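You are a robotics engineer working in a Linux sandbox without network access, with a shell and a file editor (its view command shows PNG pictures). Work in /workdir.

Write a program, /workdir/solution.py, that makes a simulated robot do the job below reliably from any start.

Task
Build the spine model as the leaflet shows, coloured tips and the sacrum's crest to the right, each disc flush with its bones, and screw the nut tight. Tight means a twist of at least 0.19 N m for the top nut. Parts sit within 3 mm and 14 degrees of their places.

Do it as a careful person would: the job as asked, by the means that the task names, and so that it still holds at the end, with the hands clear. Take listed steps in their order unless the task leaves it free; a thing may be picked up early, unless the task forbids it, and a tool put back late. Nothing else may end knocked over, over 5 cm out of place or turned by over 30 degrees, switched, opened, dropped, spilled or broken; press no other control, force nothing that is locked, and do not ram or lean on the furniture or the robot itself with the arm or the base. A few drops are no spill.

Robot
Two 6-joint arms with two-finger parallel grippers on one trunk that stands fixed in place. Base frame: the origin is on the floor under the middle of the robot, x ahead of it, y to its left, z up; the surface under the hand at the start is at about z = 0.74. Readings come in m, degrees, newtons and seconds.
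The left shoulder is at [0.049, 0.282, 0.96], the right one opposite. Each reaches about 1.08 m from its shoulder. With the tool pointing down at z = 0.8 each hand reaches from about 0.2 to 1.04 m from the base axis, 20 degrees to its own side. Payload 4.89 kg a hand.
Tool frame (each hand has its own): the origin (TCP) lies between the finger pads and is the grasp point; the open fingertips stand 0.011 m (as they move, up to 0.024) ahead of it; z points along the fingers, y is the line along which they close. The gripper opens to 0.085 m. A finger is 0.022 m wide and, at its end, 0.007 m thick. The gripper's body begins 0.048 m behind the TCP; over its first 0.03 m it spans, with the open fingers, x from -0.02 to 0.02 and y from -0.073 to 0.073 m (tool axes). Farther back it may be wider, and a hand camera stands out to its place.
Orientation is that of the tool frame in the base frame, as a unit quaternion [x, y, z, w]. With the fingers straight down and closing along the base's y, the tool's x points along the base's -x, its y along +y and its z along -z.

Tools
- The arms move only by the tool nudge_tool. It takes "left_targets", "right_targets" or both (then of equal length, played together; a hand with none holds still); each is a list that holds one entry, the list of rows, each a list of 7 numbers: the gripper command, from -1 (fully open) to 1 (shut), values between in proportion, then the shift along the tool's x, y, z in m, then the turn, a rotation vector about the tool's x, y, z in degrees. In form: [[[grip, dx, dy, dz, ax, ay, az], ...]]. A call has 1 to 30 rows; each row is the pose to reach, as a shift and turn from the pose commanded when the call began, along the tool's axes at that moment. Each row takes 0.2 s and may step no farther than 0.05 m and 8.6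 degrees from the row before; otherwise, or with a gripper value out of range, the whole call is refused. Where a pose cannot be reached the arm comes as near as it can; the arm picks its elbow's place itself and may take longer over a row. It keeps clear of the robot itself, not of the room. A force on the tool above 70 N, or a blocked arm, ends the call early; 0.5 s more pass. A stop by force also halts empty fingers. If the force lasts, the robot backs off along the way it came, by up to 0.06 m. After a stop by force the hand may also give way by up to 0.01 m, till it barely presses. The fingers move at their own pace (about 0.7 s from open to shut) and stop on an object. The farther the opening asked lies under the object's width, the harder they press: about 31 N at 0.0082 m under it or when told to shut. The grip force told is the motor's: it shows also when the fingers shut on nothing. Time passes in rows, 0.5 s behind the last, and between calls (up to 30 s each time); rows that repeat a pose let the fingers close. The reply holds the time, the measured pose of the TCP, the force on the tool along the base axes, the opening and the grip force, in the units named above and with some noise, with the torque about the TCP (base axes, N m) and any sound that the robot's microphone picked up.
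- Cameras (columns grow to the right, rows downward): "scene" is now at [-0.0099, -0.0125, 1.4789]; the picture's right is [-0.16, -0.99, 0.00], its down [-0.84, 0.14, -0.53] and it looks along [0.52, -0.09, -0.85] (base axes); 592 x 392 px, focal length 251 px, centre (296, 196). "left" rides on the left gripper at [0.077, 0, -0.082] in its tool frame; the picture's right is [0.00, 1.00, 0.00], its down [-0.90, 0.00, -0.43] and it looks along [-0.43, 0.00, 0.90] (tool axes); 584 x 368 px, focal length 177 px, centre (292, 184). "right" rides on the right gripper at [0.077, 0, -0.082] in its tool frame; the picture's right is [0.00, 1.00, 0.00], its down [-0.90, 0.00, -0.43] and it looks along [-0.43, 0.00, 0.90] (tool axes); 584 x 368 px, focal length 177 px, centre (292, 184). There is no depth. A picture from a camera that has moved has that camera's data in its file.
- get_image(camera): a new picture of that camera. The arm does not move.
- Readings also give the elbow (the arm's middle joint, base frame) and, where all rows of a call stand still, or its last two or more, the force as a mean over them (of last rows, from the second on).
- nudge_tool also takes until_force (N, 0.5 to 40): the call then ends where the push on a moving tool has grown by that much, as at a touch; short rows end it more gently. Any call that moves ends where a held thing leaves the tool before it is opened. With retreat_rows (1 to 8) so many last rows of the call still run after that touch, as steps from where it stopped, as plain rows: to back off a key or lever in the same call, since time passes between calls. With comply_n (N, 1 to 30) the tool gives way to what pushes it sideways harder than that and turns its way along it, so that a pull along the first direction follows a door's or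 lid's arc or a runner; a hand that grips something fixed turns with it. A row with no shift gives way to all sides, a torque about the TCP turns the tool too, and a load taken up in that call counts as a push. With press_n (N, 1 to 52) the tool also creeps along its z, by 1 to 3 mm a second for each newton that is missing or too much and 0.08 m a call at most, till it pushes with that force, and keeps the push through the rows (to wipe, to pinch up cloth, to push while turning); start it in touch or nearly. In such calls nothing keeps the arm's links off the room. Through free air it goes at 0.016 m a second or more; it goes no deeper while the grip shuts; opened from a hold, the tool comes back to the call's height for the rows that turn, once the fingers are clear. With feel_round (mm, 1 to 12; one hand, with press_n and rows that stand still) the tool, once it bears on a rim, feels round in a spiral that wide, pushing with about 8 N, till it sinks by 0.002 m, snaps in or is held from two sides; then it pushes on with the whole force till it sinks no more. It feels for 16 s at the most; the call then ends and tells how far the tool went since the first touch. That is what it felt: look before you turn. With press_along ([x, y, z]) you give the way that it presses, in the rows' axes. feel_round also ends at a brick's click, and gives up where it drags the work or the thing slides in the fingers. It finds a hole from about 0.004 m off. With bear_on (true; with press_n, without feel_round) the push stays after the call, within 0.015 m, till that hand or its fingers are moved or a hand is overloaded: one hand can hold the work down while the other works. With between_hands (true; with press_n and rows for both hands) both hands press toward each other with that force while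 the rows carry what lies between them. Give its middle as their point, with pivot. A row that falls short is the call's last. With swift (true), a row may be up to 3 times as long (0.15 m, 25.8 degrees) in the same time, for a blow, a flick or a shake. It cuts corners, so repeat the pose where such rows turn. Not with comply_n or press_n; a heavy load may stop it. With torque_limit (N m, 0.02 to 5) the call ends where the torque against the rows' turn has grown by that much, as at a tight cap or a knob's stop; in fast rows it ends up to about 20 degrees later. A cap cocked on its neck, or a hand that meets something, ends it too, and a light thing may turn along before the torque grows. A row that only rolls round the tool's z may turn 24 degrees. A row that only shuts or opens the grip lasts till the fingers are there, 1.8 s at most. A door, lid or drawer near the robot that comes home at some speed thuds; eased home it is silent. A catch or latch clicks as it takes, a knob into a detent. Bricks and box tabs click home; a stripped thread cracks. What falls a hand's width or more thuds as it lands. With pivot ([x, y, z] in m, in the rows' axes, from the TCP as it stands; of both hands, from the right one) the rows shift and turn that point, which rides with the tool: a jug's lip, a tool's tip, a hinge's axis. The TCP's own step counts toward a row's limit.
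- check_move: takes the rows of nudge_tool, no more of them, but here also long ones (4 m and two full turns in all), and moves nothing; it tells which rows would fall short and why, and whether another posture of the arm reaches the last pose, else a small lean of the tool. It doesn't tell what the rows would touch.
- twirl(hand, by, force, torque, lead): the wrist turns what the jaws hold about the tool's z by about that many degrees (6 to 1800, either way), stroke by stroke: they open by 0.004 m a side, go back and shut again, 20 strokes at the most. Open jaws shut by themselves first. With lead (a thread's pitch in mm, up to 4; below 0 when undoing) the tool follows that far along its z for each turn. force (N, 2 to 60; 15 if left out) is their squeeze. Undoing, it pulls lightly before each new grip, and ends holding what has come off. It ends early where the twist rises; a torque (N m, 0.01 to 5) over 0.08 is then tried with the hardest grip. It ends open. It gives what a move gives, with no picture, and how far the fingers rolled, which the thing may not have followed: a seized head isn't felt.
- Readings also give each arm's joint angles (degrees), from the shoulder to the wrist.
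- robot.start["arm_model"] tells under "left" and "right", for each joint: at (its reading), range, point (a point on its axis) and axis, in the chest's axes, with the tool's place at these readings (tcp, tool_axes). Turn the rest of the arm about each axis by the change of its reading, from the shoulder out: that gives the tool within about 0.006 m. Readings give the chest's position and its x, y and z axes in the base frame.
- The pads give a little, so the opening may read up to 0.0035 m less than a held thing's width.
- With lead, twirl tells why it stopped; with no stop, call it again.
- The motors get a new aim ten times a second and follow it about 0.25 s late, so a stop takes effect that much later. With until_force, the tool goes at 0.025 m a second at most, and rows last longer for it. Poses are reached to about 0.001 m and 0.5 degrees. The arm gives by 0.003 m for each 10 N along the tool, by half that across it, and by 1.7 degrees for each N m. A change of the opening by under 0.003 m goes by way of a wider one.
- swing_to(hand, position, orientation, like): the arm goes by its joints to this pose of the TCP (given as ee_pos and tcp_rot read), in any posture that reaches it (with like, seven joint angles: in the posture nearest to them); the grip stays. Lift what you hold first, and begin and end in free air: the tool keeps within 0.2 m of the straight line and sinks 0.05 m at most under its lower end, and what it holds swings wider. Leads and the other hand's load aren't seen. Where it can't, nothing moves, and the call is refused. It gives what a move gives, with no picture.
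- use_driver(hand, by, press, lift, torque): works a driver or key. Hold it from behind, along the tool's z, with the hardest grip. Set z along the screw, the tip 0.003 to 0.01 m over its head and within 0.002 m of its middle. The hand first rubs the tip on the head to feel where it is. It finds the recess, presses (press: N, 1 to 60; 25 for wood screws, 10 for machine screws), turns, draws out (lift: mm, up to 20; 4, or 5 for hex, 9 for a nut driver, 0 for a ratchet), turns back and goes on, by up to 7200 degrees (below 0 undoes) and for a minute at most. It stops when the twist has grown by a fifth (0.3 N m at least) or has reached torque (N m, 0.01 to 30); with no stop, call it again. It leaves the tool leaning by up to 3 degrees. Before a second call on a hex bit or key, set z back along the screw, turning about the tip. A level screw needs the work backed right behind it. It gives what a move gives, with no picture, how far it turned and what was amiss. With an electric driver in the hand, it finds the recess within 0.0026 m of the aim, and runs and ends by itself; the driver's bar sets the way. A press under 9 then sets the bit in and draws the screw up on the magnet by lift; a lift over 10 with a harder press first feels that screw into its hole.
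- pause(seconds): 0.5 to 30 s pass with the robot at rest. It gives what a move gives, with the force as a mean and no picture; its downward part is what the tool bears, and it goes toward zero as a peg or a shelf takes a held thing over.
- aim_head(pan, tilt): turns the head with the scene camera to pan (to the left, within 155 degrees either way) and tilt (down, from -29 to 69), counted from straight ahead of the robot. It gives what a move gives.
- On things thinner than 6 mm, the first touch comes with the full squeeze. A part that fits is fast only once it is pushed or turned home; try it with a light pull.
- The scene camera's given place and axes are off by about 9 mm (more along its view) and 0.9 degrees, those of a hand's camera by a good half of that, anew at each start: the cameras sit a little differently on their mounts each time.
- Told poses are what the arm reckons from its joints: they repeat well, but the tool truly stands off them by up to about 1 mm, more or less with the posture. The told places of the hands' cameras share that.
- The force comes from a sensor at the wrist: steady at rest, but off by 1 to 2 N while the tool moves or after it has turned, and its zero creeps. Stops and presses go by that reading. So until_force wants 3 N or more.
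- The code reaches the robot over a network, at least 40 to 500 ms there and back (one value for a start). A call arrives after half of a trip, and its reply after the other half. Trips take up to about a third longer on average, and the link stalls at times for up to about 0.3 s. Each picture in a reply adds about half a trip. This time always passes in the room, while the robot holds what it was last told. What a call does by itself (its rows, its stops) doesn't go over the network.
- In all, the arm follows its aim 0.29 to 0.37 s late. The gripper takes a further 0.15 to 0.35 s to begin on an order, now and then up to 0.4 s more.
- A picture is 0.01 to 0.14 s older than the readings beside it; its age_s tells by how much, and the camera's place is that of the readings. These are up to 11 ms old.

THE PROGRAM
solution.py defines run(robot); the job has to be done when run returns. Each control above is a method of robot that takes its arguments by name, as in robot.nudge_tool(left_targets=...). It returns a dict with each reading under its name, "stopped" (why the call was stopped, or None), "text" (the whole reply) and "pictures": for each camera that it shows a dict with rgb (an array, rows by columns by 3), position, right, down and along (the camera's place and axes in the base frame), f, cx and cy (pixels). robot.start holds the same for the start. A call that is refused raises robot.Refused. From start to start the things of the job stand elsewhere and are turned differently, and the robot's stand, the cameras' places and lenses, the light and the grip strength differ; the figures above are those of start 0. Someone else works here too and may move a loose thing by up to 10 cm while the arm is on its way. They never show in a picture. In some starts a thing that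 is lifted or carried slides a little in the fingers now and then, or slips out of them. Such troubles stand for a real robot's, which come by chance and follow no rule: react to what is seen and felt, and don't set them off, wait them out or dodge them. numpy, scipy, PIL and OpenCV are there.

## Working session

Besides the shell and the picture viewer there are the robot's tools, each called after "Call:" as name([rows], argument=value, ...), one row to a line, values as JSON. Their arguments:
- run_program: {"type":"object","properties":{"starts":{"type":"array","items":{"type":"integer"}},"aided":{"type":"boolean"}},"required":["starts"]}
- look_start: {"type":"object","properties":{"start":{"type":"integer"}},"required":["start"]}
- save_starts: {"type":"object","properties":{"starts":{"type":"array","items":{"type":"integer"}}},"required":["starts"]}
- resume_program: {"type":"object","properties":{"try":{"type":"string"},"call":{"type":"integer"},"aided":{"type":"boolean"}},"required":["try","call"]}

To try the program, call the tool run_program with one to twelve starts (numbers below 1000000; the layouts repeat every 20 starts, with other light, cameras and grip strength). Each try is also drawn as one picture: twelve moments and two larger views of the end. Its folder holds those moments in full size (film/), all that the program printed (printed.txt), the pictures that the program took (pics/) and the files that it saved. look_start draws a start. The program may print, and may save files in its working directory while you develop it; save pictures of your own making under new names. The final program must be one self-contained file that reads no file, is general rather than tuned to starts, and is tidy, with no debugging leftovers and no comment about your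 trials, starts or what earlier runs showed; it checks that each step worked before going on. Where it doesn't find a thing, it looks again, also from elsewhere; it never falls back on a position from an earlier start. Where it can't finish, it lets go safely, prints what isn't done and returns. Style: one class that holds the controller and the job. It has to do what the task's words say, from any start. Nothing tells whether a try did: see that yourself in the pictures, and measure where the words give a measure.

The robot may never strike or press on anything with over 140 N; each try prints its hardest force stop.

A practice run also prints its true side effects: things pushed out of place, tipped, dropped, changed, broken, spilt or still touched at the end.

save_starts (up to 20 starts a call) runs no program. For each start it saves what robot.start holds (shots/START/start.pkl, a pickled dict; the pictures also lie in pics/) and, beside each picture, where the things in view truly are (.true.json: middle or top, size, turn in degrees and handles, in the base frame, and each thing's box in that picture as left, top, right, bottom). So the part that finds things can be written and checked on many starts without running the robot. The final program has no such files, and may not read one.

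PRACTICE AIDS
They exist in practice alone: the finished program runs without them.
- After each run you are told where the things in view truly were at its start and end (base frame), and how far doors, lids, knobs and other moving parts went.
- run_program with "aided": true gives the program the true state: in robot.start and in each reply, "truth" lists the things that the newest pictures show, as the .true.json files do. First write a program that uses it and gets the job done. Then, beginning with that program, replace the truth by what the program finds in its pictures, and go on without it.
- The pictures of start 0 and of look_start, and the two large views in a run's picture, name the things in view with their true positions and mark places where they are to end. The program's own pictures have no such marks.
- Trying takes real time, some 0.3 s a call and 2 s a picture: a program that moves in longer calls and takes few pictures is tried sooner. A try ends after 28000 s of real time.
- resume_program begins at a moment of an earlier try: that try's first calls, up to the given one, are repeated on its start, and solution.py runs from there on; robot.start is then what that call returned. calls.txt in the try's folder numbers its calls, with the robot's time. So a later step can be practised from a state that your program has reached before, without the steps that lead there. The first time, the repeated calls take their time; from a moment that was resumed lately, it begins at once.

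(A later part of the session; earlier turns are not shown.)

View /workdir/pics/m1.png

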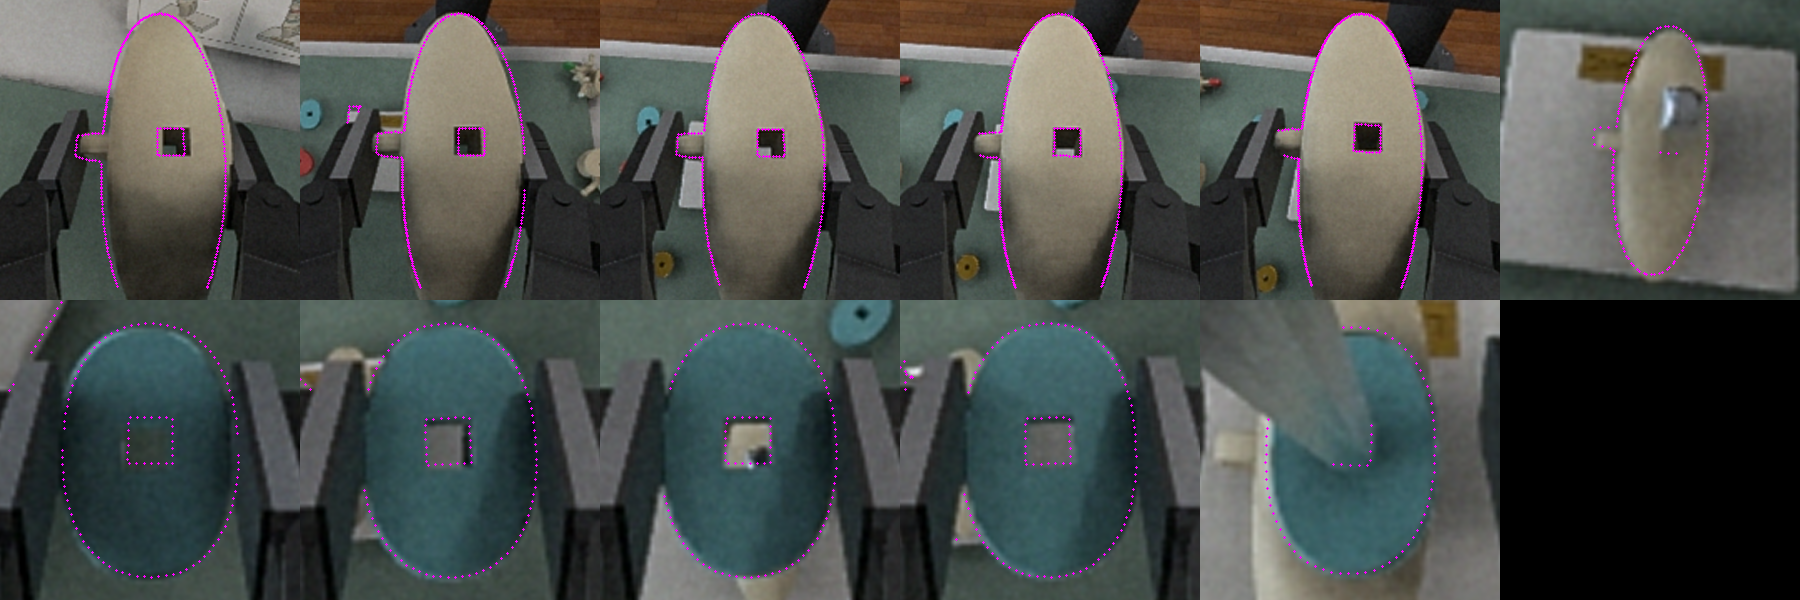

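```bash
cd /workdir && cat src/a_geometry.py src/b_shapes.py
```

```text
"""Builds the lower spine model on its rod stand and tightens the top nut.

Things are found by their colours and then measured by fitting their outlines to the hand cameras'
pictures.  Poses are 4 x 4 matrices in metres; the shapes are written down in millimetres.
"""
from contextlib import suppress
from functools import lru_cache
from itertools import product
from types import SimpleNamespace as Record

import cv2
import numpy as np
from scipy.spatial import ConvexHull, cKDTree
from scipy.spatial.transform import Rotation

MM = 0.001
UP = np.array([0.0, 0.0, 1.0])


# ---------------------------------------------------------------------------------- geometry

def shift(*offset):
    pose = np.eye(4)
    pose[:3, 3] = np.ravel(offset)
    return pose


def spin(degrees):
    """The turn by a rotation vector."""
    pose = np.eye(4)
    pose[:3, :3] = cv2.Rodrigues(np.radians(np.array(degrees, float)))[0]
    return pose


def turn(axis, degrees):
    return spin(np.eye(3)["xyz".index(axis)] * degrees)


def turn_of(pose):
    return Rotation.from_matrix(pose[:3, :3]).as_rotvec(degrees=True)


def at(pose, position):
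    """The same orientation at another position."""
    pose = pose.copy()
    pose[:3, 3] = position
    return pose


def inverse(pose):
    return np.linalg.inv(pose)


def apply(pose, points):
    return points @ pose[:3, :3].T + pose[:3, 3]


def length(vectors):
    return np.linalg.norm(vectors, axis=-1)


def tilt_of(pose):
    return np.degrees(np.arccos(np.clip(pose[2, 2], -1, 1)))


def yaw_of(pose):
    return np.degrees(np.arctan2(pose[1, 0] - pose[0, 1], pose[0, 0] + pose[1, 1]))


def levelled(pose, height):
    return at(turn("z", yaw_of(pose)), [pose[0, 3], pose[1, 3], height])


def apart(first, second):
    """How far two hand poses differ, heights aside, in metres."""
    return length((first - second)[:2, 3]) + 0.1 * length((first - second)[:3, :3].ravel())


def paced(poses):
    """Thins a dense row of poses out to steps that the arm takes in one row each."""
    poses = np.array(poses)
    steps = np.diff(poses, axis=0)
    turns = np.degrees(length(steps[:, :3, :3].reshape(-1, 9)) / np.sqrt(2))
    sizes = np.maximum(length(steps[:, :3, 3]) / 0.047, turns / 8.3)
    if sizes.sum() < 0.01:
        return []
    kept, run = [], 0.0
    for pose, size in zip(poses, sizes):
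        if run + size > 1:
            kept.append(pose)
            run = 0.0
        run += size
    return kept + [poses[-1]] * 2


def grid(*axes):
    return np.stack(np.meshgrid(*axes, indexing="ij"), -1).astype(float)


def points_of(*axes):
    return grid(*axes).reshape(-1, len(axes))


def box_round(points):
    return np.array([points.min(0), points.max(0)])


def box_gap(boxes, points):
    """The least distance from any point to any box, below zero inside."""
    beyond = np.maximum(boxes[:, :1] - points, points - boxes[:, 1:])
    return (length(beyond.clip(0)) + beyond.max(-1).clip(None, 0)).min(initial=1.0)


# ------------------------------------------------------------------------------ arms and hands

SIDES = {"left": 1, "right": -1}
SHOULDER = np.array([0.06, 0.42, 0.96])
UPPER_ARM, FOREARM, WRIST_OFFSET, WRIST_LINK, HAND_LENGTH = 0.425, 0.392, 0.134, 0.1, 0.242
JOINT_RANGES = np.array([[-165, -90, 14, -60, 20, -170], [165, 107, 158, 268, 160, 170]])
DOWN = np.diag([-1.0, 1.0, -1.0, 1.0])
WIDE_OPEN = 0.085
LENS = np.array([0.077, 0.0, -0.082])
CAMERA = shift(0.080, 0, -0.100) @ turn("y", -25.5)
CAMERA_BOX = np.array([[[-13, -13, -13], [13, 13, 13]]]) * MM


def leaning(heading, lean):
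    """Fingers down, then swung towards the heading by the lean, which brings the camera on top."""
    return turn("z", heading + 180) @ turn("y", lean) @ DOWN


def fingertip(width):
    """How far the fingertips stand ahead of the tool's origin at an opening."""
    return np.sqrt(0.05715 ** 2 - (width / 2 - 0.0049) ** 2) - 0.0327


@lru_cache(None)
def hand_boxes(width):
    tip, y = fingertip(width) / MM, width / 2 / MM
    finger = np.array([[[-11, y, tip - 38], [11, y + 7, tip]],
                       [[-8, y, tip - 38], [8, y + 13, tip - 8]],
                       [[-20, y, -74], [20, y + 16, tip - 38]],
                       [[-14, y, -100], [14, y + 31, tip - 45]]])
    body = [[[-20, -38, -74], [20, 38, -48]], [[-30, -38, -100], [30, 38, -74]],
            [[-38, -38, -200], [38, 38, -100]], [[-57, -40, -122], [-30, 40, -84]],
            [[37, -13, -125], [66, 13, -103]]]
    return np.sort(np.r_[finger, finger * [1, -1, 1], body], axis=1) * MM


@lru_cache(None)
def hand_corners(width):
    return np.concatenate([points_of(*np.linspace(*box, 3).T) for box in hand_boxes(width)])


def mirrored(hand, pose):
    flip = np.diag([1.0, SIDES[hand], 1.0, 1.0])
    return flip @ pose @ flip


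def joints_for(hand, tool, slack=0):
    """Joint angles of the elbow-up posture, or None where the pose is out of range."""
    tool = mirrored(hand, tool)
    x, y, z = tool[:3, 3] - HAND_LENGTH * tool[:3, 2] - SHOULDER
    radius = np.hypot(x, y)
    if radius < 1.4 * WRIST_OFFSET:
        return None
    pan = -np.arctan2(y, x) - np.arcsin(WRIST_OFFSET / radius)
    rest = turn("z", np.degrees(pan)) @ tool @ DOWN
    pitch = np.arctan2(rest[0, 2], rest[2, 2])
    x = np.sqrt(radius ** 2 - WRIST_OFFSET ** 2) - WRIST_LINK * np.cos(pitch)
    z += WRIST_LINK * np.sin(pitch)
    bend = (x * x + z * z - UPPER_ARM ** 2 - FOREARM ** 2) / (2 * UPPER_ARM * FOREARM)
    elbow = np.arccos(np.clip(bend, -1, 1))
    lift = np.arctan2(x, z) - np.arctan2(FOREARM * np.sin(elbow), UPPER_ARM + FOREARM * bend)
    joints = np.degrees([pan, lift, elbow, lift + elbow - pitch, np.arccos(rest[1, 2].clip(-1, 1)),
                         np.arctan2(rest[1, 0], rest[1, 1])])
    beyond = np.maximum(JOINT_RANGES[0] - joints, joints - JOINT_RANGES[1])
    return joints if beyond.max() < slack else None


def posture(hand, joints):
    """The tool's pose and the axes of the links, as pairs of end points."""
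    pan, lift, elbow, pitch, swivel, roll = joints
    plane = at(turn("z", -pan), SHOULDER)
    across = plane[:3, 1]
    upper, fore, link = ((plane @ turn("y", angle))[:3, 2]
                         for angle in (lift, lift + elbow, lift + elbow - pitch + 90))
    bend = SHOULDER + UPPER_ARM * upper
    first = bend + FOREARM * fore
    second = first - WRIST_OFFSET * across
    third = second + WRIST_LINK * link
    tool = plane @ turn("y", lift + elbow - pitch) @ turn("x", swivel - 90) @ turn("z", roll) @ DOWN
    along = tool[:3, 2]
    links = np.array([[SHOULDER - 0.138 * across, bend - 0.138 * across], [bend, first],
                      [first + 0.025 * across, second], [second - 0.025 * link, third],
                      [third - 0.025 * along, third + 0.08 * along]])
    return mirrored(hand, at(tool, third + HAND_LENGTH * along)), links * [1, SIDES[hand], 1]


def link_gap(links, points):
    spans = links[:, 1:] - links[:, :1]
    arms = points - links[:, :1]
    share = ((arms * spans).sum(-1) / (spans ** 2).sum(-1)).clip(0, 1)
    return length(arms - share[..., None] * spans).min(initial=1.0) - 0.055


# ------------------------------------------------------------------------------------ shapes
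# A part's origin is the middle of its hole's lower end; its x axis points to the tip or crest.

def ball(centre, radii, count=40):
    index = np.arange(count) + 0.5
    z = 1 - 2 * index / count
    across = np.sqrt(1 - z * z)
    return centre + np.c_[across * np.cos(2.4 * index), across * np.sin(2.4 * index), z] * radii


def bar(start, end, radius):
    return np.r_[ball(start, radius), ball(end, radius)]


def oval(z, a, b, x=0.0, front=2.0, back=None, count=40):
    angle = np.arange(count) * 2 * np.pi / count
    cos, sin = np.cos(angle), np.sin(angle)
    power = 2 / np.where(cos > 0, back or front, front)
    return np.c_[x + a * np.sign(cos) * abs(cos) ** power, b * np.sign(sin) * abs(sin) ** power,
                 np.full(count, z)]


def oblong(z, a, b, x=0.0, y=0.0, cuts=1):
    corners = np.array([[a, -b], [a, b], [-a, b], [-a, -b], [a, -b]], float) + [x, y]
    sides = [np.linspace(p, q, cuts, endpoint=False) for p, q in zip(corners, corners[1:])]
    return np.c_[np.concatenate(sides), np.full(4 * cuts, z)]


def loft(rings):
    return [np.r_[lower, upper] for lower, upper in zip(rings, rings[1:])]


def blade(profile, half):
    return np.array([[x, y, z] for x, z in profile for y in (-half, half)], float)


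def make_shape(name, layers, marks, **facts):
    """Each layer holds (colour, convex piece) that share an outline; marks are (colour, loop)."""
    vertices = []

    def enter(colour, points):
        first = sum(map(len, vertices))
        vertices.append(points * MM)
        return Record(colour=colour, index=np.arange(first, first + len(points)))

    layers = [[enter(*piece) for piece in layer] for layer in layers]
    marks = [enter(*mark) for mark in marks]
    return Record(name=name, layers=layers, marks=marks, vertices=np.concatenate(vertices), **facts)


def make_part(name, pieces, height, hole, grips, yaws=(0,), rests=()):
    """Adds the skin's points, and probes by colour; the last piece is the one to look out for.

    Yaws are the right turns on the rod, rests the ways it may lie other than upright."""
    low, high = box_round(np.concatenate([piece for _, piece in pieces]))
    lattice = points_of(*(np.arange(a + 0.1, b, 1.5) for a, b in zip(low, high)))
    faces = [ConvexHull(piece).equations for _, piece in pieces]
    depths = np.array([-(lattice @ face[:, :3].T + face[:, 3]).max(1) for face in faces])
    depth, paint = depths.max(0), np.array([colour for colour, _ in pieces])[depths.argmax(0)]
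    skin = lattice[(depth > -0.3) & (depth < 1.2)]
    skin = skin[np.unique(skin // 4, axis=0, return_index=True)[1]] * MM
    chance = np.random.default_rng(0)
    probes = {colour: chance.permutation(lattice[(paint == colour) & (abs(depth - 2) < 1)])[:60] * MM
              for colour, _ in pieces}
    marks = [("hole", hole + [0, 0, height]), ("hole", hole[::-1])]
    return make_shape(name, [pieces], marks, height=height * MM, skin=skin, probes=probes,
                      cue=pieces[-1][0], boxes=np.array([[low, high]]) * MM, grips=grips, yaws=yaws,
                      rests=rests)


def grip(centre, width, heading, lean, depth, off=0.0, cost=0.0):
    """A way to hold a part: its centre lies `depth` behind the fingertips and `off` the pads' middle."""
    tool = shift(np.array(centre) * MM) @ leaning(heading, lean)
    tool = tool @ shift(off * MM, 0, depth * MM - fingertip(width * MM))
    return Record(tool=tool, width=width * MM, centre=np.array(centre) * MM, lean=lean, cost=cost)


SQUARE_HOLE = oblong(0, 4.16, 4.16)


def vertebra(colour, a, b, x, span):
    body = loft([oval(z, a * f, b * f, x, 2.2, 2.62)
                 for z, f in [(0, 1), (2.6, 1.05), (13, 0.93), (23.4, 1.05), (26, 1)]])
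    side = [bar([-3, 13.8, 15.6], [10.4, 13.8, 15.6], 5), bar([10.4, 13.8, 15.6], [20, 0, 13], 5.1),
            bar([6, 15, 16.3], [9.9, span, 17.2], 3.7), ball([9.9, span, 17.2], 4.6),
            ball([13.9, 15, 21.6], [5.4, 4, 9.4]), ball([18.2, 8.9, 7.4], [4.7, 3.5, 6.1])]
    arch = side + [piece * [1, -1, 1] for piece in side]
    arch.append(blade([(19, 7.1), (32.9, 5), (32.9, 18.6), (19, 19.4)], 2.7))
    tip = blade([(32.9, 3.4), (44, 3.4), (47, 6.1), (47, 15), (43, 17.8), (32.9, 19.4)], 3.5)
    behind = [x + a, 0, 0]
    pieces = [("bone", piece) for piece in body + [piece + behind for piece in arch]]
    grips = [grip([x, 0, 16], 2.03 * b, 0, lean, 9) for lean in (48, 25, 0, -20)]
    grips += [grip([x, 0, z], 2.03 * b, 180, lean, 8, cost=0.5)
              for lean, z in [(51, 21), (25, 18), (0, 16), (-25, 16)]]
    return make_part(colour + " vertebra", pieces + [(colour, tip + behind)], 26, SQUARE_HOLE, grips)


def disc(colour):
    rings = [oval(z, 16.55 - inset, 23.15 - inset, 0, 2.25)
             for z, inset in [(0, 0.95), (1.5, 0), (8.5, 0), (10, 0.95)]]
    grips = [grip([0, 0, 5], width, heading, lean, depth, off, cost)
             for heading, width, cost in [(90, 33, 0), (-90, 33, 0), (0, 46, 2), (180, 46, 2)]
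             for lean, depth, off in [(48, 2.7, 8), (25, 2.1, 6), (0, 4, 0), (-25, 2.1, -6)]]
    return make_part(colour + " disc", [(colour, np.concatenate(rings))], 10, SQUARE_HOLE, grips,
                     yaws=(0, 180))


def sacrum():
    sections = [(0, 13.4, 16.1, 1.9), (14, 13.1, 23.8, 2.7), (28, 13.7, 31.2, 3.4),
                (40, 16, 42.7, 3.3), (45, 18.7, 47.4, 4.4), (53.2, 19.8, 50.2, 2.6),
                (60, 17.3, 42, 0.6)]
    body = loft([oval(*section, 2.08, 2.16) for section in sections])
    crest = blade([(8, 5.4), (20.1, 7.2), (32.2, 29.2), (32.5, 47.5), (26.4, 52.7), (14, 51.6)], 3.5)
    grips = [grip([7.5, 0, 40 if lean > 40 else 45], 50, heading, lean, 12)
             for heading, lean in product((90, -90), (48, 25, 0, -25))]
    return make_part("sacrum", [("bone", piece) for piece in body + [crest]], 60, SQUARE_HOLE, grips)


def top_nut():
    collar = np.r_[oval(0, 8, 8), oval(4, 8, 8)]
    wheel = np.concatenate([oval(z, r, r) for z, r in [(4, 12), (5, 12.7), (14, 12.7), (15, 12)]])
    grips = [grip([0, 0, 10], 25.6, heading, lean, 4 - abs(lean) / 15)
             for heading, lean in product(range(0, 360, 45), (0, 25, -25))]
    return make_part("top nut", [("brass", collar), ("brass", wheel)], 15, oval(0, 3.2, 3.2), grips,
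                     yaws=range(0, 360, 90))


def rod_stand():
    """Its origin lies under the rod, with the x axis to the right as seen from the label."""
    plate = np.concatenate([oblong(z, 74.8 - inset, 55 - inset, 12)
                            for z, inset in [(0, 2), (2.3, 0), (15.7, 0), (18, 2)]])
    rod = loft([oblong(z, 3.95, 3.95) for z in np.linspace(18, 252, 6)])
    rod.append(np.concatenate([oval(z, r, r) for z, r in [(252, 2.8), (269, 2.8), (270, 1.8)]]))
    skin = [oblong(z, 4, 4) for z in np.linspace(18, 270, 64)] + [oblong(17, 75, 55, 12, cuts=30)]
    skin.append(points_of(np.arange(-53, 80, 10), np.arange(-45, 50, 10), [18]))
    probes = {"white": oblong(18, 68, 45, 12, cuts=12) * MM, "mat": oblong(0, 90, 70, 12, cuts=12) * MM}
    return make_shape("stand", [[("white", plate)], [("any", piece) for piece in rod]],
                      [("any", oblong(18.3, 37.6, 8.9, 12, -40))], skin=np.concatenate(skin) * MM,
                      probes=probes, cue="white", rests=(),
                      boxes=np.array([box_round(plate), box_round(np.concatenate(rod))]) * MM)


TABLE_HEIGHT, BOARD_THICKNESS, BOARD_HALF = 0.74, 0.009, np.array([0.17, 0.3])
PLATE_TOP, SQUARE_TOP, ROD_TOP = 0.018, 0.252, 0.27
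BOARD = make_shape("board", [], [("mat", oblong(-1.6, *BOARD_HALF / MM, cuts=20))])
BOARD_PEG = np.concatenate([oblong(z, 4, 4, 100, 140) for z in (4, 8, 12)]) * MM
STAND = rod_stand()
SACRUM, TEAL_DISC, NUT = sacrum(), disc("teal"), top_nut()
LEAFLET = [SACRUM,
           TEAL_DISC, vertebra("red", 16.85, 25.1, -1.7, 42.4),
           disc("red"), vertebra("orange", 16.4, 23.95, -4.7, 39.6),
           TEAL_DISC, vertebra("yellow", 16.0, 22.85, -5.6, 43.8),
           TEAL_DISC, vertebra("green", 15.3, 21.9, -3.7, 37.9),
           TEAL_DISC, vertebra("blue", 14.8, 20.4, 0.3, 33.6),
           NUT]
```

```bash
cd /workdir && cat src/c_vision.py src/d_search.py
```

```text
# ------------------------------------------------------------------------------------ vision

# Hue and its spread in degrees, least and most saturation.
PAINTS = {"mat": (150, 25, 0.11, 0.25), "teal": (188, 12, 0.3, 0.6), "bone": (48, 22, 0.13, 0.33),
          "brass": (45, 10, 0.58, 1), "red": (3, 10, 0.42, 1), "orange": (27, 8, 0.5, 1),
          "yellow": (51, 8, 0.5, 1), "green": (131, 15, 0.4, 1), "blue": (220, 12, 0.45, 1),
          "white": (0, 1000, 0, 0.05)}
MAT_TINT = np.array([0.856, 1.0, 0.93])


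def likeness(rgb, colour):
    """How well white-balanced pixels match a paint, from 0 to 1."""
    hue, spread, least, most = PAINTS[colour]
    h, s, v = cv2.split(cv2.cvtColor(np.maximum(rgb, 0), cv2.COLOR_RGB2HSV))
    off = (((h - hue + 180) % 360 - 180) / spread) ** 4
    off += (np.maximum(least - s, 0) / (0.3 * least + 1e-6)) ** 2
    off += (np.maximum(s - most, 0) / 0.06) ** 2
    return np.exp(-np.minimum(off, 30)) * np.clip(v / 15 - 1, 0, 1)


def eye(view):
    return view.told @ view.mount.pose


def project(view, points):
    """Pixels and camera coordinates of points in the base frame."""
    seen = apply(inverse(eye(view)), points)
    return seen[..., :2] / np.maximum(seen[..., 2:], MM) * view.focal + view.centre, seen


def sample(image, pixels, kind=cv2.INTER_LINEAR):
    return cv2.remap(image, np.float32(pixels), None, kind)


def framed(view, pixels, margin=4):
    rows, columns = view.rgb.shape[:2]
    return ((pixels > margin) & (pixels < [columns - 1 - margin, rows - 1 - margin])).all(-1)


def unhidden(view, points, thing=None):
    """Which points no box of the view's screens hides: the hand's, and other things' than this one."""
    free = np.ones(len(points), bool)
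    for shape, pose, boxes in view.screens:
        if thing and shape is thing.shape and length((pose_in(view, thing) - pose)[:3, 3]) < 0.03:
            continue
        origin = apply(inverse(pose), eye(view)[:3, 3])
        rays = apply(inverse(pose), points) - origin + 1e-9
        steps = (boxes - origin)[:, :, None] / rays
        enter, leave = steps.min(1).max(-1), steps.max(1).min(-1)
        free &= ~((0 < enter) & (enter < leave) & ((leave if shape else enter) < 1)).any(0)
    return free


def pose_in(view, thing):
    return view.tool @ thing.pose if thing.held else thing.pose


def outline(view, thing, spacing=2.0):
    """Points of the thing's visible outline and marks, with their normals in the picture."""
    shape = thing.shape
    points = apply(pose_in(view, thing), shape.vertices)
    pixels, seen = project(view, points)
    ahead = seen[:, 2] > 0.02
    if not (ahead & framed(view, pixels)).any():
        return None
    found = []
    for layer in shape.layers + [shape.marks]:
        loops = []
        for piece in layer:
            index = piece.index
            if layer is shape.marks:
                a, b, c = seen[index[np.arange(3) * len(index) // 3]]
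                normal = np.cross(b - a, c - a)
                if -normal @ a > (0.4 if piece.colour == "hole" else 0) * length(normal) * length(a):
                    loops.append((piece.colour, index[::-1]))
            elif ahead[index].all():
                hull = cv2.convexHull(np.float32(pixels[index]), returnPoints=False)
                loops.append((piece.colour, index[hull[:, 0]]))
        if not loops:
            continue
        first = np.concatenate([loop for _, loop in loops])
        second = np.concatenate([np.roll(loop, -1) for _, loop in loops])
        colours = np.concatenate([[colour] * len(loop) for colour, loop in loops])
        sides = pixels[second] - pixels[first]
        sizes = length(sides) * (ahead[first] & ahead[second])
        ends = np.cumsum(sizes)
        marks = np.arange(spacing / 2, ends[-1], spacing)
        side = np.searchsorted(ends, marks)
        share = 1 - ((ends[side] - marks) / sizes[side])[:, None]
        first, second = first[side], second[side]
        spots = pixels[first] + sides[side] * share
        normals = sides[side, ::-1] / sizes[side, None] * [1, -1]
        share = share * seen[first, 2:] / (share * seen[first, 2:] + (1 - share) * seen[second, 2:])
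        places = points[first] * (1 - share) + points[second] * share
        keep = framed(view, spots)
        if layer is not shape.marks and keep.any():
            corner = spots[keep].min(0) - 4
            mask = np.zeros(np.int32((spots[keep].max(0) + 4 - corner) * 3)[::-1], np.uint8)
            for _, loop in loops:
                cv2.fillConvexPoly(mask, np.int32((pixels[loop] - corner) * 48), 1, shift=4)
            for step in (0.5, 2.5):
                column, row = np.int32((spots + normals * step - corner)[keep] * 3 + 0.5).T
                keep[keep] = mask[row, column] == 0
        keep[keep] = unhidden(view, places[keep], thing)
        found.append((places[keep], spots[keep], normals[keep], colours[side][keep]))
    if sum(len(places) for places, *_ in found) < 8:
        return None
    places, spots, normals, colours = map(np.concatenate, zip(*found))
    return Record(places=places, spots=spots, normals=normals, colours=colours)


def find_edges(view, line, reach):
    """The offset in pixels from each outline point to the best edge near it, and its weight."""
    steps = np.arange(-reach - 2, reach + 2.01, 0.25)
    across = line.spots[:, None] + line.normals[:, None] * steps[:, None]
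    along = line.normals[:, None, ::-1] * [1, -1]
    profile = sum(sample(view.rgb, across + along * k, cv2.INTER_CUBIC) for k in (-0.7, 0, 0.7)) / 3
    bright = profile.max(2)
    contrast = length(profile[:, 10:-4] - profile[:, 4:-10]) / (bright[:, 7:-7] + 30)
    suits = np.ones_like(contrast)
    for colour in set(line.colours) - {"any"}:
        rows = line.colours == colour
        if colour == "hole":
            suits[rows] = np.clip(3 - 3 * bright[rows, :-14] / (bright[rows, 14:].clip(0) + 1), 0, 1)
        else:
            like = likeness(profile[rows], colour)
            suits[rows] = (0.3 + 0.7 * like[:, :-14]) * (1 - 0.6 * like[:, 14:])
    peaks = (contrast[:, 1:-1] >= contrast[:, 2:]) & (contrast[:, 1:-1] >= contrast[:, :-2])
    merit = (contrast ** 2 / (contrast ** 2 + 0.12 ** 2) * suits)[:, 1:-1] * peaks
    steps = steps[8:-8]
    best = (merit * np.sqrt(contrast[:, 1:-1]) * np.exp(-0.5 * (steps / reach) ** 2)).argmax(1)
    rows = np.arange(len(best))
    before, peak, after = (contrast[rows, best + k] for k in range(3))
    fine = np.clip((before - after) / np.minimum(before - 2 * peak + after, -1e-9), -1, 1)
    return steps[best] + fine / 8, merit[rows, best]


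def fit(views, freedoms, reaches=(4, 3, 2, 1.5, 1.5)):
    """Moves things and camera mounts till the outlines meet the edges in the pictures.

    Each freedom is (thing or mount, how far it may be off along and about its own axes in mm and
    degrees)."""
    stiffness = 1 / np.concatenate([np.array(spread, float) for _, spread in freedoms]) ** 2
    moved = np.zeros(len(stiffness))
    slots = {id(item): np.arange(6 * k, 6 * k + 6) for k, (item, _) in enumerate(freedoms)}
    things = [item for item, _ in freedoms if hasattr(item, "shape")]
    for reach in reaches:
        matrix, pull = np.diag(stiffness), -stiffness * moved
        for view, thing in product(views, things):
            line = outline(view, thing, 6.0 if thing.shape is BOARD else 2.0)
            if line is None:
                continue
            offsets, weights = find_edges(view, line, reach)
            weights = weights / (1 + (4 * offsets / reach) ** 2) / 0.7 ** 2
            seen = project(view, line.places)[1]
            slope = np.c_[line.normals, -(line.normals * seen[:, :2]).sum(1) / seen[:, 2]]
            slope *= view.focal / seen[:, 2:]
            own = inverse(pose_in(view, thing)) @ eye(view)
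            blocks = [(thing, slope @ own[:3, :3].T, apply(own, seen))]
            if id(view.mount) in slots:
                blocks.append((view.mount, -slope, seen))
            rates = np.hstack([np.c_[g * MM, np.radians(np.cross(arm, g))] for _, g, arm in blocks])
            slot = np.concatenate([slots[id(item)] for item, _, _ in blocks])
            matrix[np.ix_(slot, slot)] += rates.T * weights @ rates
            pull[slot] += rates.T @ (weights * offsets)
        change = np.linalg.solve(matrix, pull)
        moved += change
        for item, _ in freedoms:
            step = change[slots[id(item)]]
            item.pose = item.pose @ at(spin(step[3:]), step[:3] * MM)


def support(views, thing):
    """How much of the thing's outline and hole lies on edges, and how many points of it are seen."""
    rim, hole = [], []
    for view in views:
        line = outline(view, thing)
        if line is not None:
            offsets, weights = find_edges(view, line, 3)
            votes = np.minimum(weights * 2, 1) * np.exp(-(offsets / 1.2) ** 2)
            rim.extend(votes[line.colours != "hole"])
            hole.extend(votes[line.colours == "hole"])
    weight = 0.3 * len(rim) / max(len(hole), 8)
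    return (sum(rim) + weight * sum(hole)) / max(len(rim) + weight * len(hole), 1), len(rim)


def thing_at(shape, pose):
    return Record(shape=shape, pose=pose, held=False)


def read_at(view, image, points):
    """An image's values where points show in the view, and which of them the hand leaves in sight."""
    pixels, seen = project(view, points)
    shown = sample(view.sight, pixels) * (seen[..., 2] > 0.02)
    return sample(image, pixels) * shown, shown


def painted(views, colour, points):
    """How well points match a paint, on average over the views that show them."""
    total, count = 0.0, 0.3
    for view in views:
        if colour not in view.maps:
            view.maps[colour] = likeness(cv2.GaussianBlur(view.rgb, (0, 0), 0.7), colour)
        values, shown = read_at(view, view.maps[colour], points)
        total, count = total + values, count + shown
    return np.float32(total / count)


def paint_match(views, shape, poses):
    """How well the shape's colours show at each of many poses."""
    scores = [painted(views, colour, probes @ poses[:, :3, :3].swapaxes(1, 2) + poses[:, None, :3, 3])
              for colour, probes in shape.probes.items()]
    return np.prod([score.mean(1) for score in scores], axis=0) ** (1 / len(scores))


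def develop(view):
    view.rgb = np.float32(view.raw * (1.0 if view.mount.gain is None else view.mount.gain))
    view.maps = {}


def balance(views, board=None):
    """Sets one camera's white balance by the mat, or without a board by the table's brightest parts."""
    if board:
        points = apply(board.pose, grid(*(np.arange(0.03 - half, half - 0.03, 0.01) for half in BOARD_HALF), [0]))
    else:
        points = grid(np.arange(0.2, 1, 0.01), np.arange(-0.7, 0.7, 0.01), [TABLE_HEIGHT])
    colours = []
    for view in views:
        channels = [read_at(view, channel, points[:, :, 0]) for channel in cv2.split(cv2.blur(np.float32(view.raw), (3, 3)))]
        colours.extend(np.stack([values[shown > 0.99] + 1 for values, shown in channels], 1))
    if not colours:
        return
    colours = np.array(colours)
    if not board:
        colours = colours[colours.min(1) >= np.percentile(colours.min(1), 88)]
    for view in views:
        view.mount.gain = (MAT_TINT if board else 1) / np.median(colours / colours[:, 1:2], axis=0)
        develop(view)


def overlap(part, other):
    """Whether the middle of one thing lies well inside the other."""
    middle = apply(inverse(other.pose) @ part.pose, part.shape.skin.mean(0))
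    return length(middle - other.shape.skin.mean(0)) < 0.02


def find_board(views):
    """The pose at which the green mat fills most of the board's oblong, and that share."""
    step, best = 0.005, (0.0, None)
    plan = grid(np.arange(0, 1.2, step), np.arange(-0.9, 0.9, step), [TABLE_HEIGHT + BOARD_THICKNESS])
    for yaw in range(-24, 25, 3):
        points = apply(turn("z", yaw), plan[:, :, 0])
        cover = cv2.blur(painted(views, "mat", points), np.int32(2 * BOARD_HALF[::-1] / step))
        cover = cv2.GaussianBlur(cover, (0, 0), 2)
        peak = np.unravel_index(cover.argmax(), cover.shape)
        if cover[peak] > best[0]:
            best = cover[peak], at(turn("z", yaw), points[peak])
    return best


def find_leaflet(views, board):
    """The plane behind the board (z up its face) on which the views' print agrees best."""
    patch = grid([0], np.arange(-0.11, 0.11, 0.004), np.arange(0.01, 0.2, 0.004))[0]
    greys = [np.log(view.rgb.mean(2) + 5) for view in views]
    prints = [np.tanh(8 * (cv2.GaussianBlur(grey, (0, 0), 1.2) - cv2.GaussianBlur(grey, (0, 0), 3)))
              for grey in greys]

    def agreement(pose):
        seen = [read_at(view, image, apply(pose, patch))[0] for view, image in zip(views, prints)]
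        return (sum(seen) ** 2 - sum(image ** 2 for image in seen)).sum()

    return max((board.pose @ shift(x, 0, -BOARD_THICKNESS) @ turn("z", yaw) @ turn("y", 25)
                for x, yaw in product(np.arange(0.17, 0.31, 0.004), range(-15, 16, 3))), key=agreement)


def spot(views, shape, board, rests, least=0.4):
    """Rough poses of the shape: one for each likely blob of its telling colour."""
    step, chance = 0.003, np.random.default_rng(0)
    cue = shape.probes[shape.cue]
    middle, size = cue.mean(0), cue.std(0)[:2].mean() / step
    plan = apply(board.pose, grid(np.arange(-0.3, 0.33, step), np.arange(-0.55, 0.45, step), [0])[:, :, 0])
    for rest in rests:
        points = plan + UP * (apply(rest, middle)[2] - apply(rest, shape.vertices)[:, 2].min())
        cover = painted(views, shape.cue, points)
        blobs = cv2.GaussianBlur(cover, (0, 0), size) - cv2.GaussianBlur(cover, (0, 0), 2.5 * size)
        peaks = (blobs == cv2.dilate(blobs, np.ones((9, 9)))) & (blobs > 0.06)
        for place in points[peaks][np.argsort(-blobs[peaks])[:8]]:
            poses = np.array([at(turn("z", yaw) @ rest, place) for yaw in range(0, 360, 10)])
            for scale in (1, 1, 0.7, 0.5, 0.3, 0):
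                scores = paint_match(views, shape, poses @ shift(-middle))
                best = poses[scores.argmax()]
                if scores.max() < 0.25:
                    break
                noise = chance.normal(size=(120, 6)) * scale * [4, 4, 2, 4, 4, 8]
                noise[0] = 0
                poses = np.array([at(spin(n[3:]) @ best, best[:3, 3] + n[:3] * MM) for n in noise])
            if scores.max() > least:
                yield best @ shift(-middle)


FREE, FLAT = (5, 5, 5, 10, 10, 10), (8, 8, 0.1, 0.05, 0.05, 10)


def measure(views, shape, rough, board):
    """Fits the shape from a rough pose, both lying flat and tilted, and keeps the better fit."""
    flat = levelled(rough, board.pose[2, 3])
    middle = shift(shape.probes[shape.cue].mean(0))
    tries = [(flat, FLAT)] if tilt_of(rough) < 40 else []
    if shape in (SACRUM, STAND):
        tries.append((flat @ middle @ turn("z", 180) @ inverse(middle), FLAT))
    fits = []

    def attempt(pose, spread):
        thing = thing_at(shape, pose)
        fit(views, [(thing, spread)], (5, 4, 3, 3, 2, 1.5))
        thing.score = support(views, thing)[0] + (0.03 if spread is FLAT else 0)
        fits.append(thing)

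    for pose, spread in tries:
        attempt(pose, spread)
    if shape is not STAND:
        for pose in [rough] + [thing.pose for thing in fits]:
            attempt(pose, FREE)
    return max(fits, key=lambda thing: thing.score)
```

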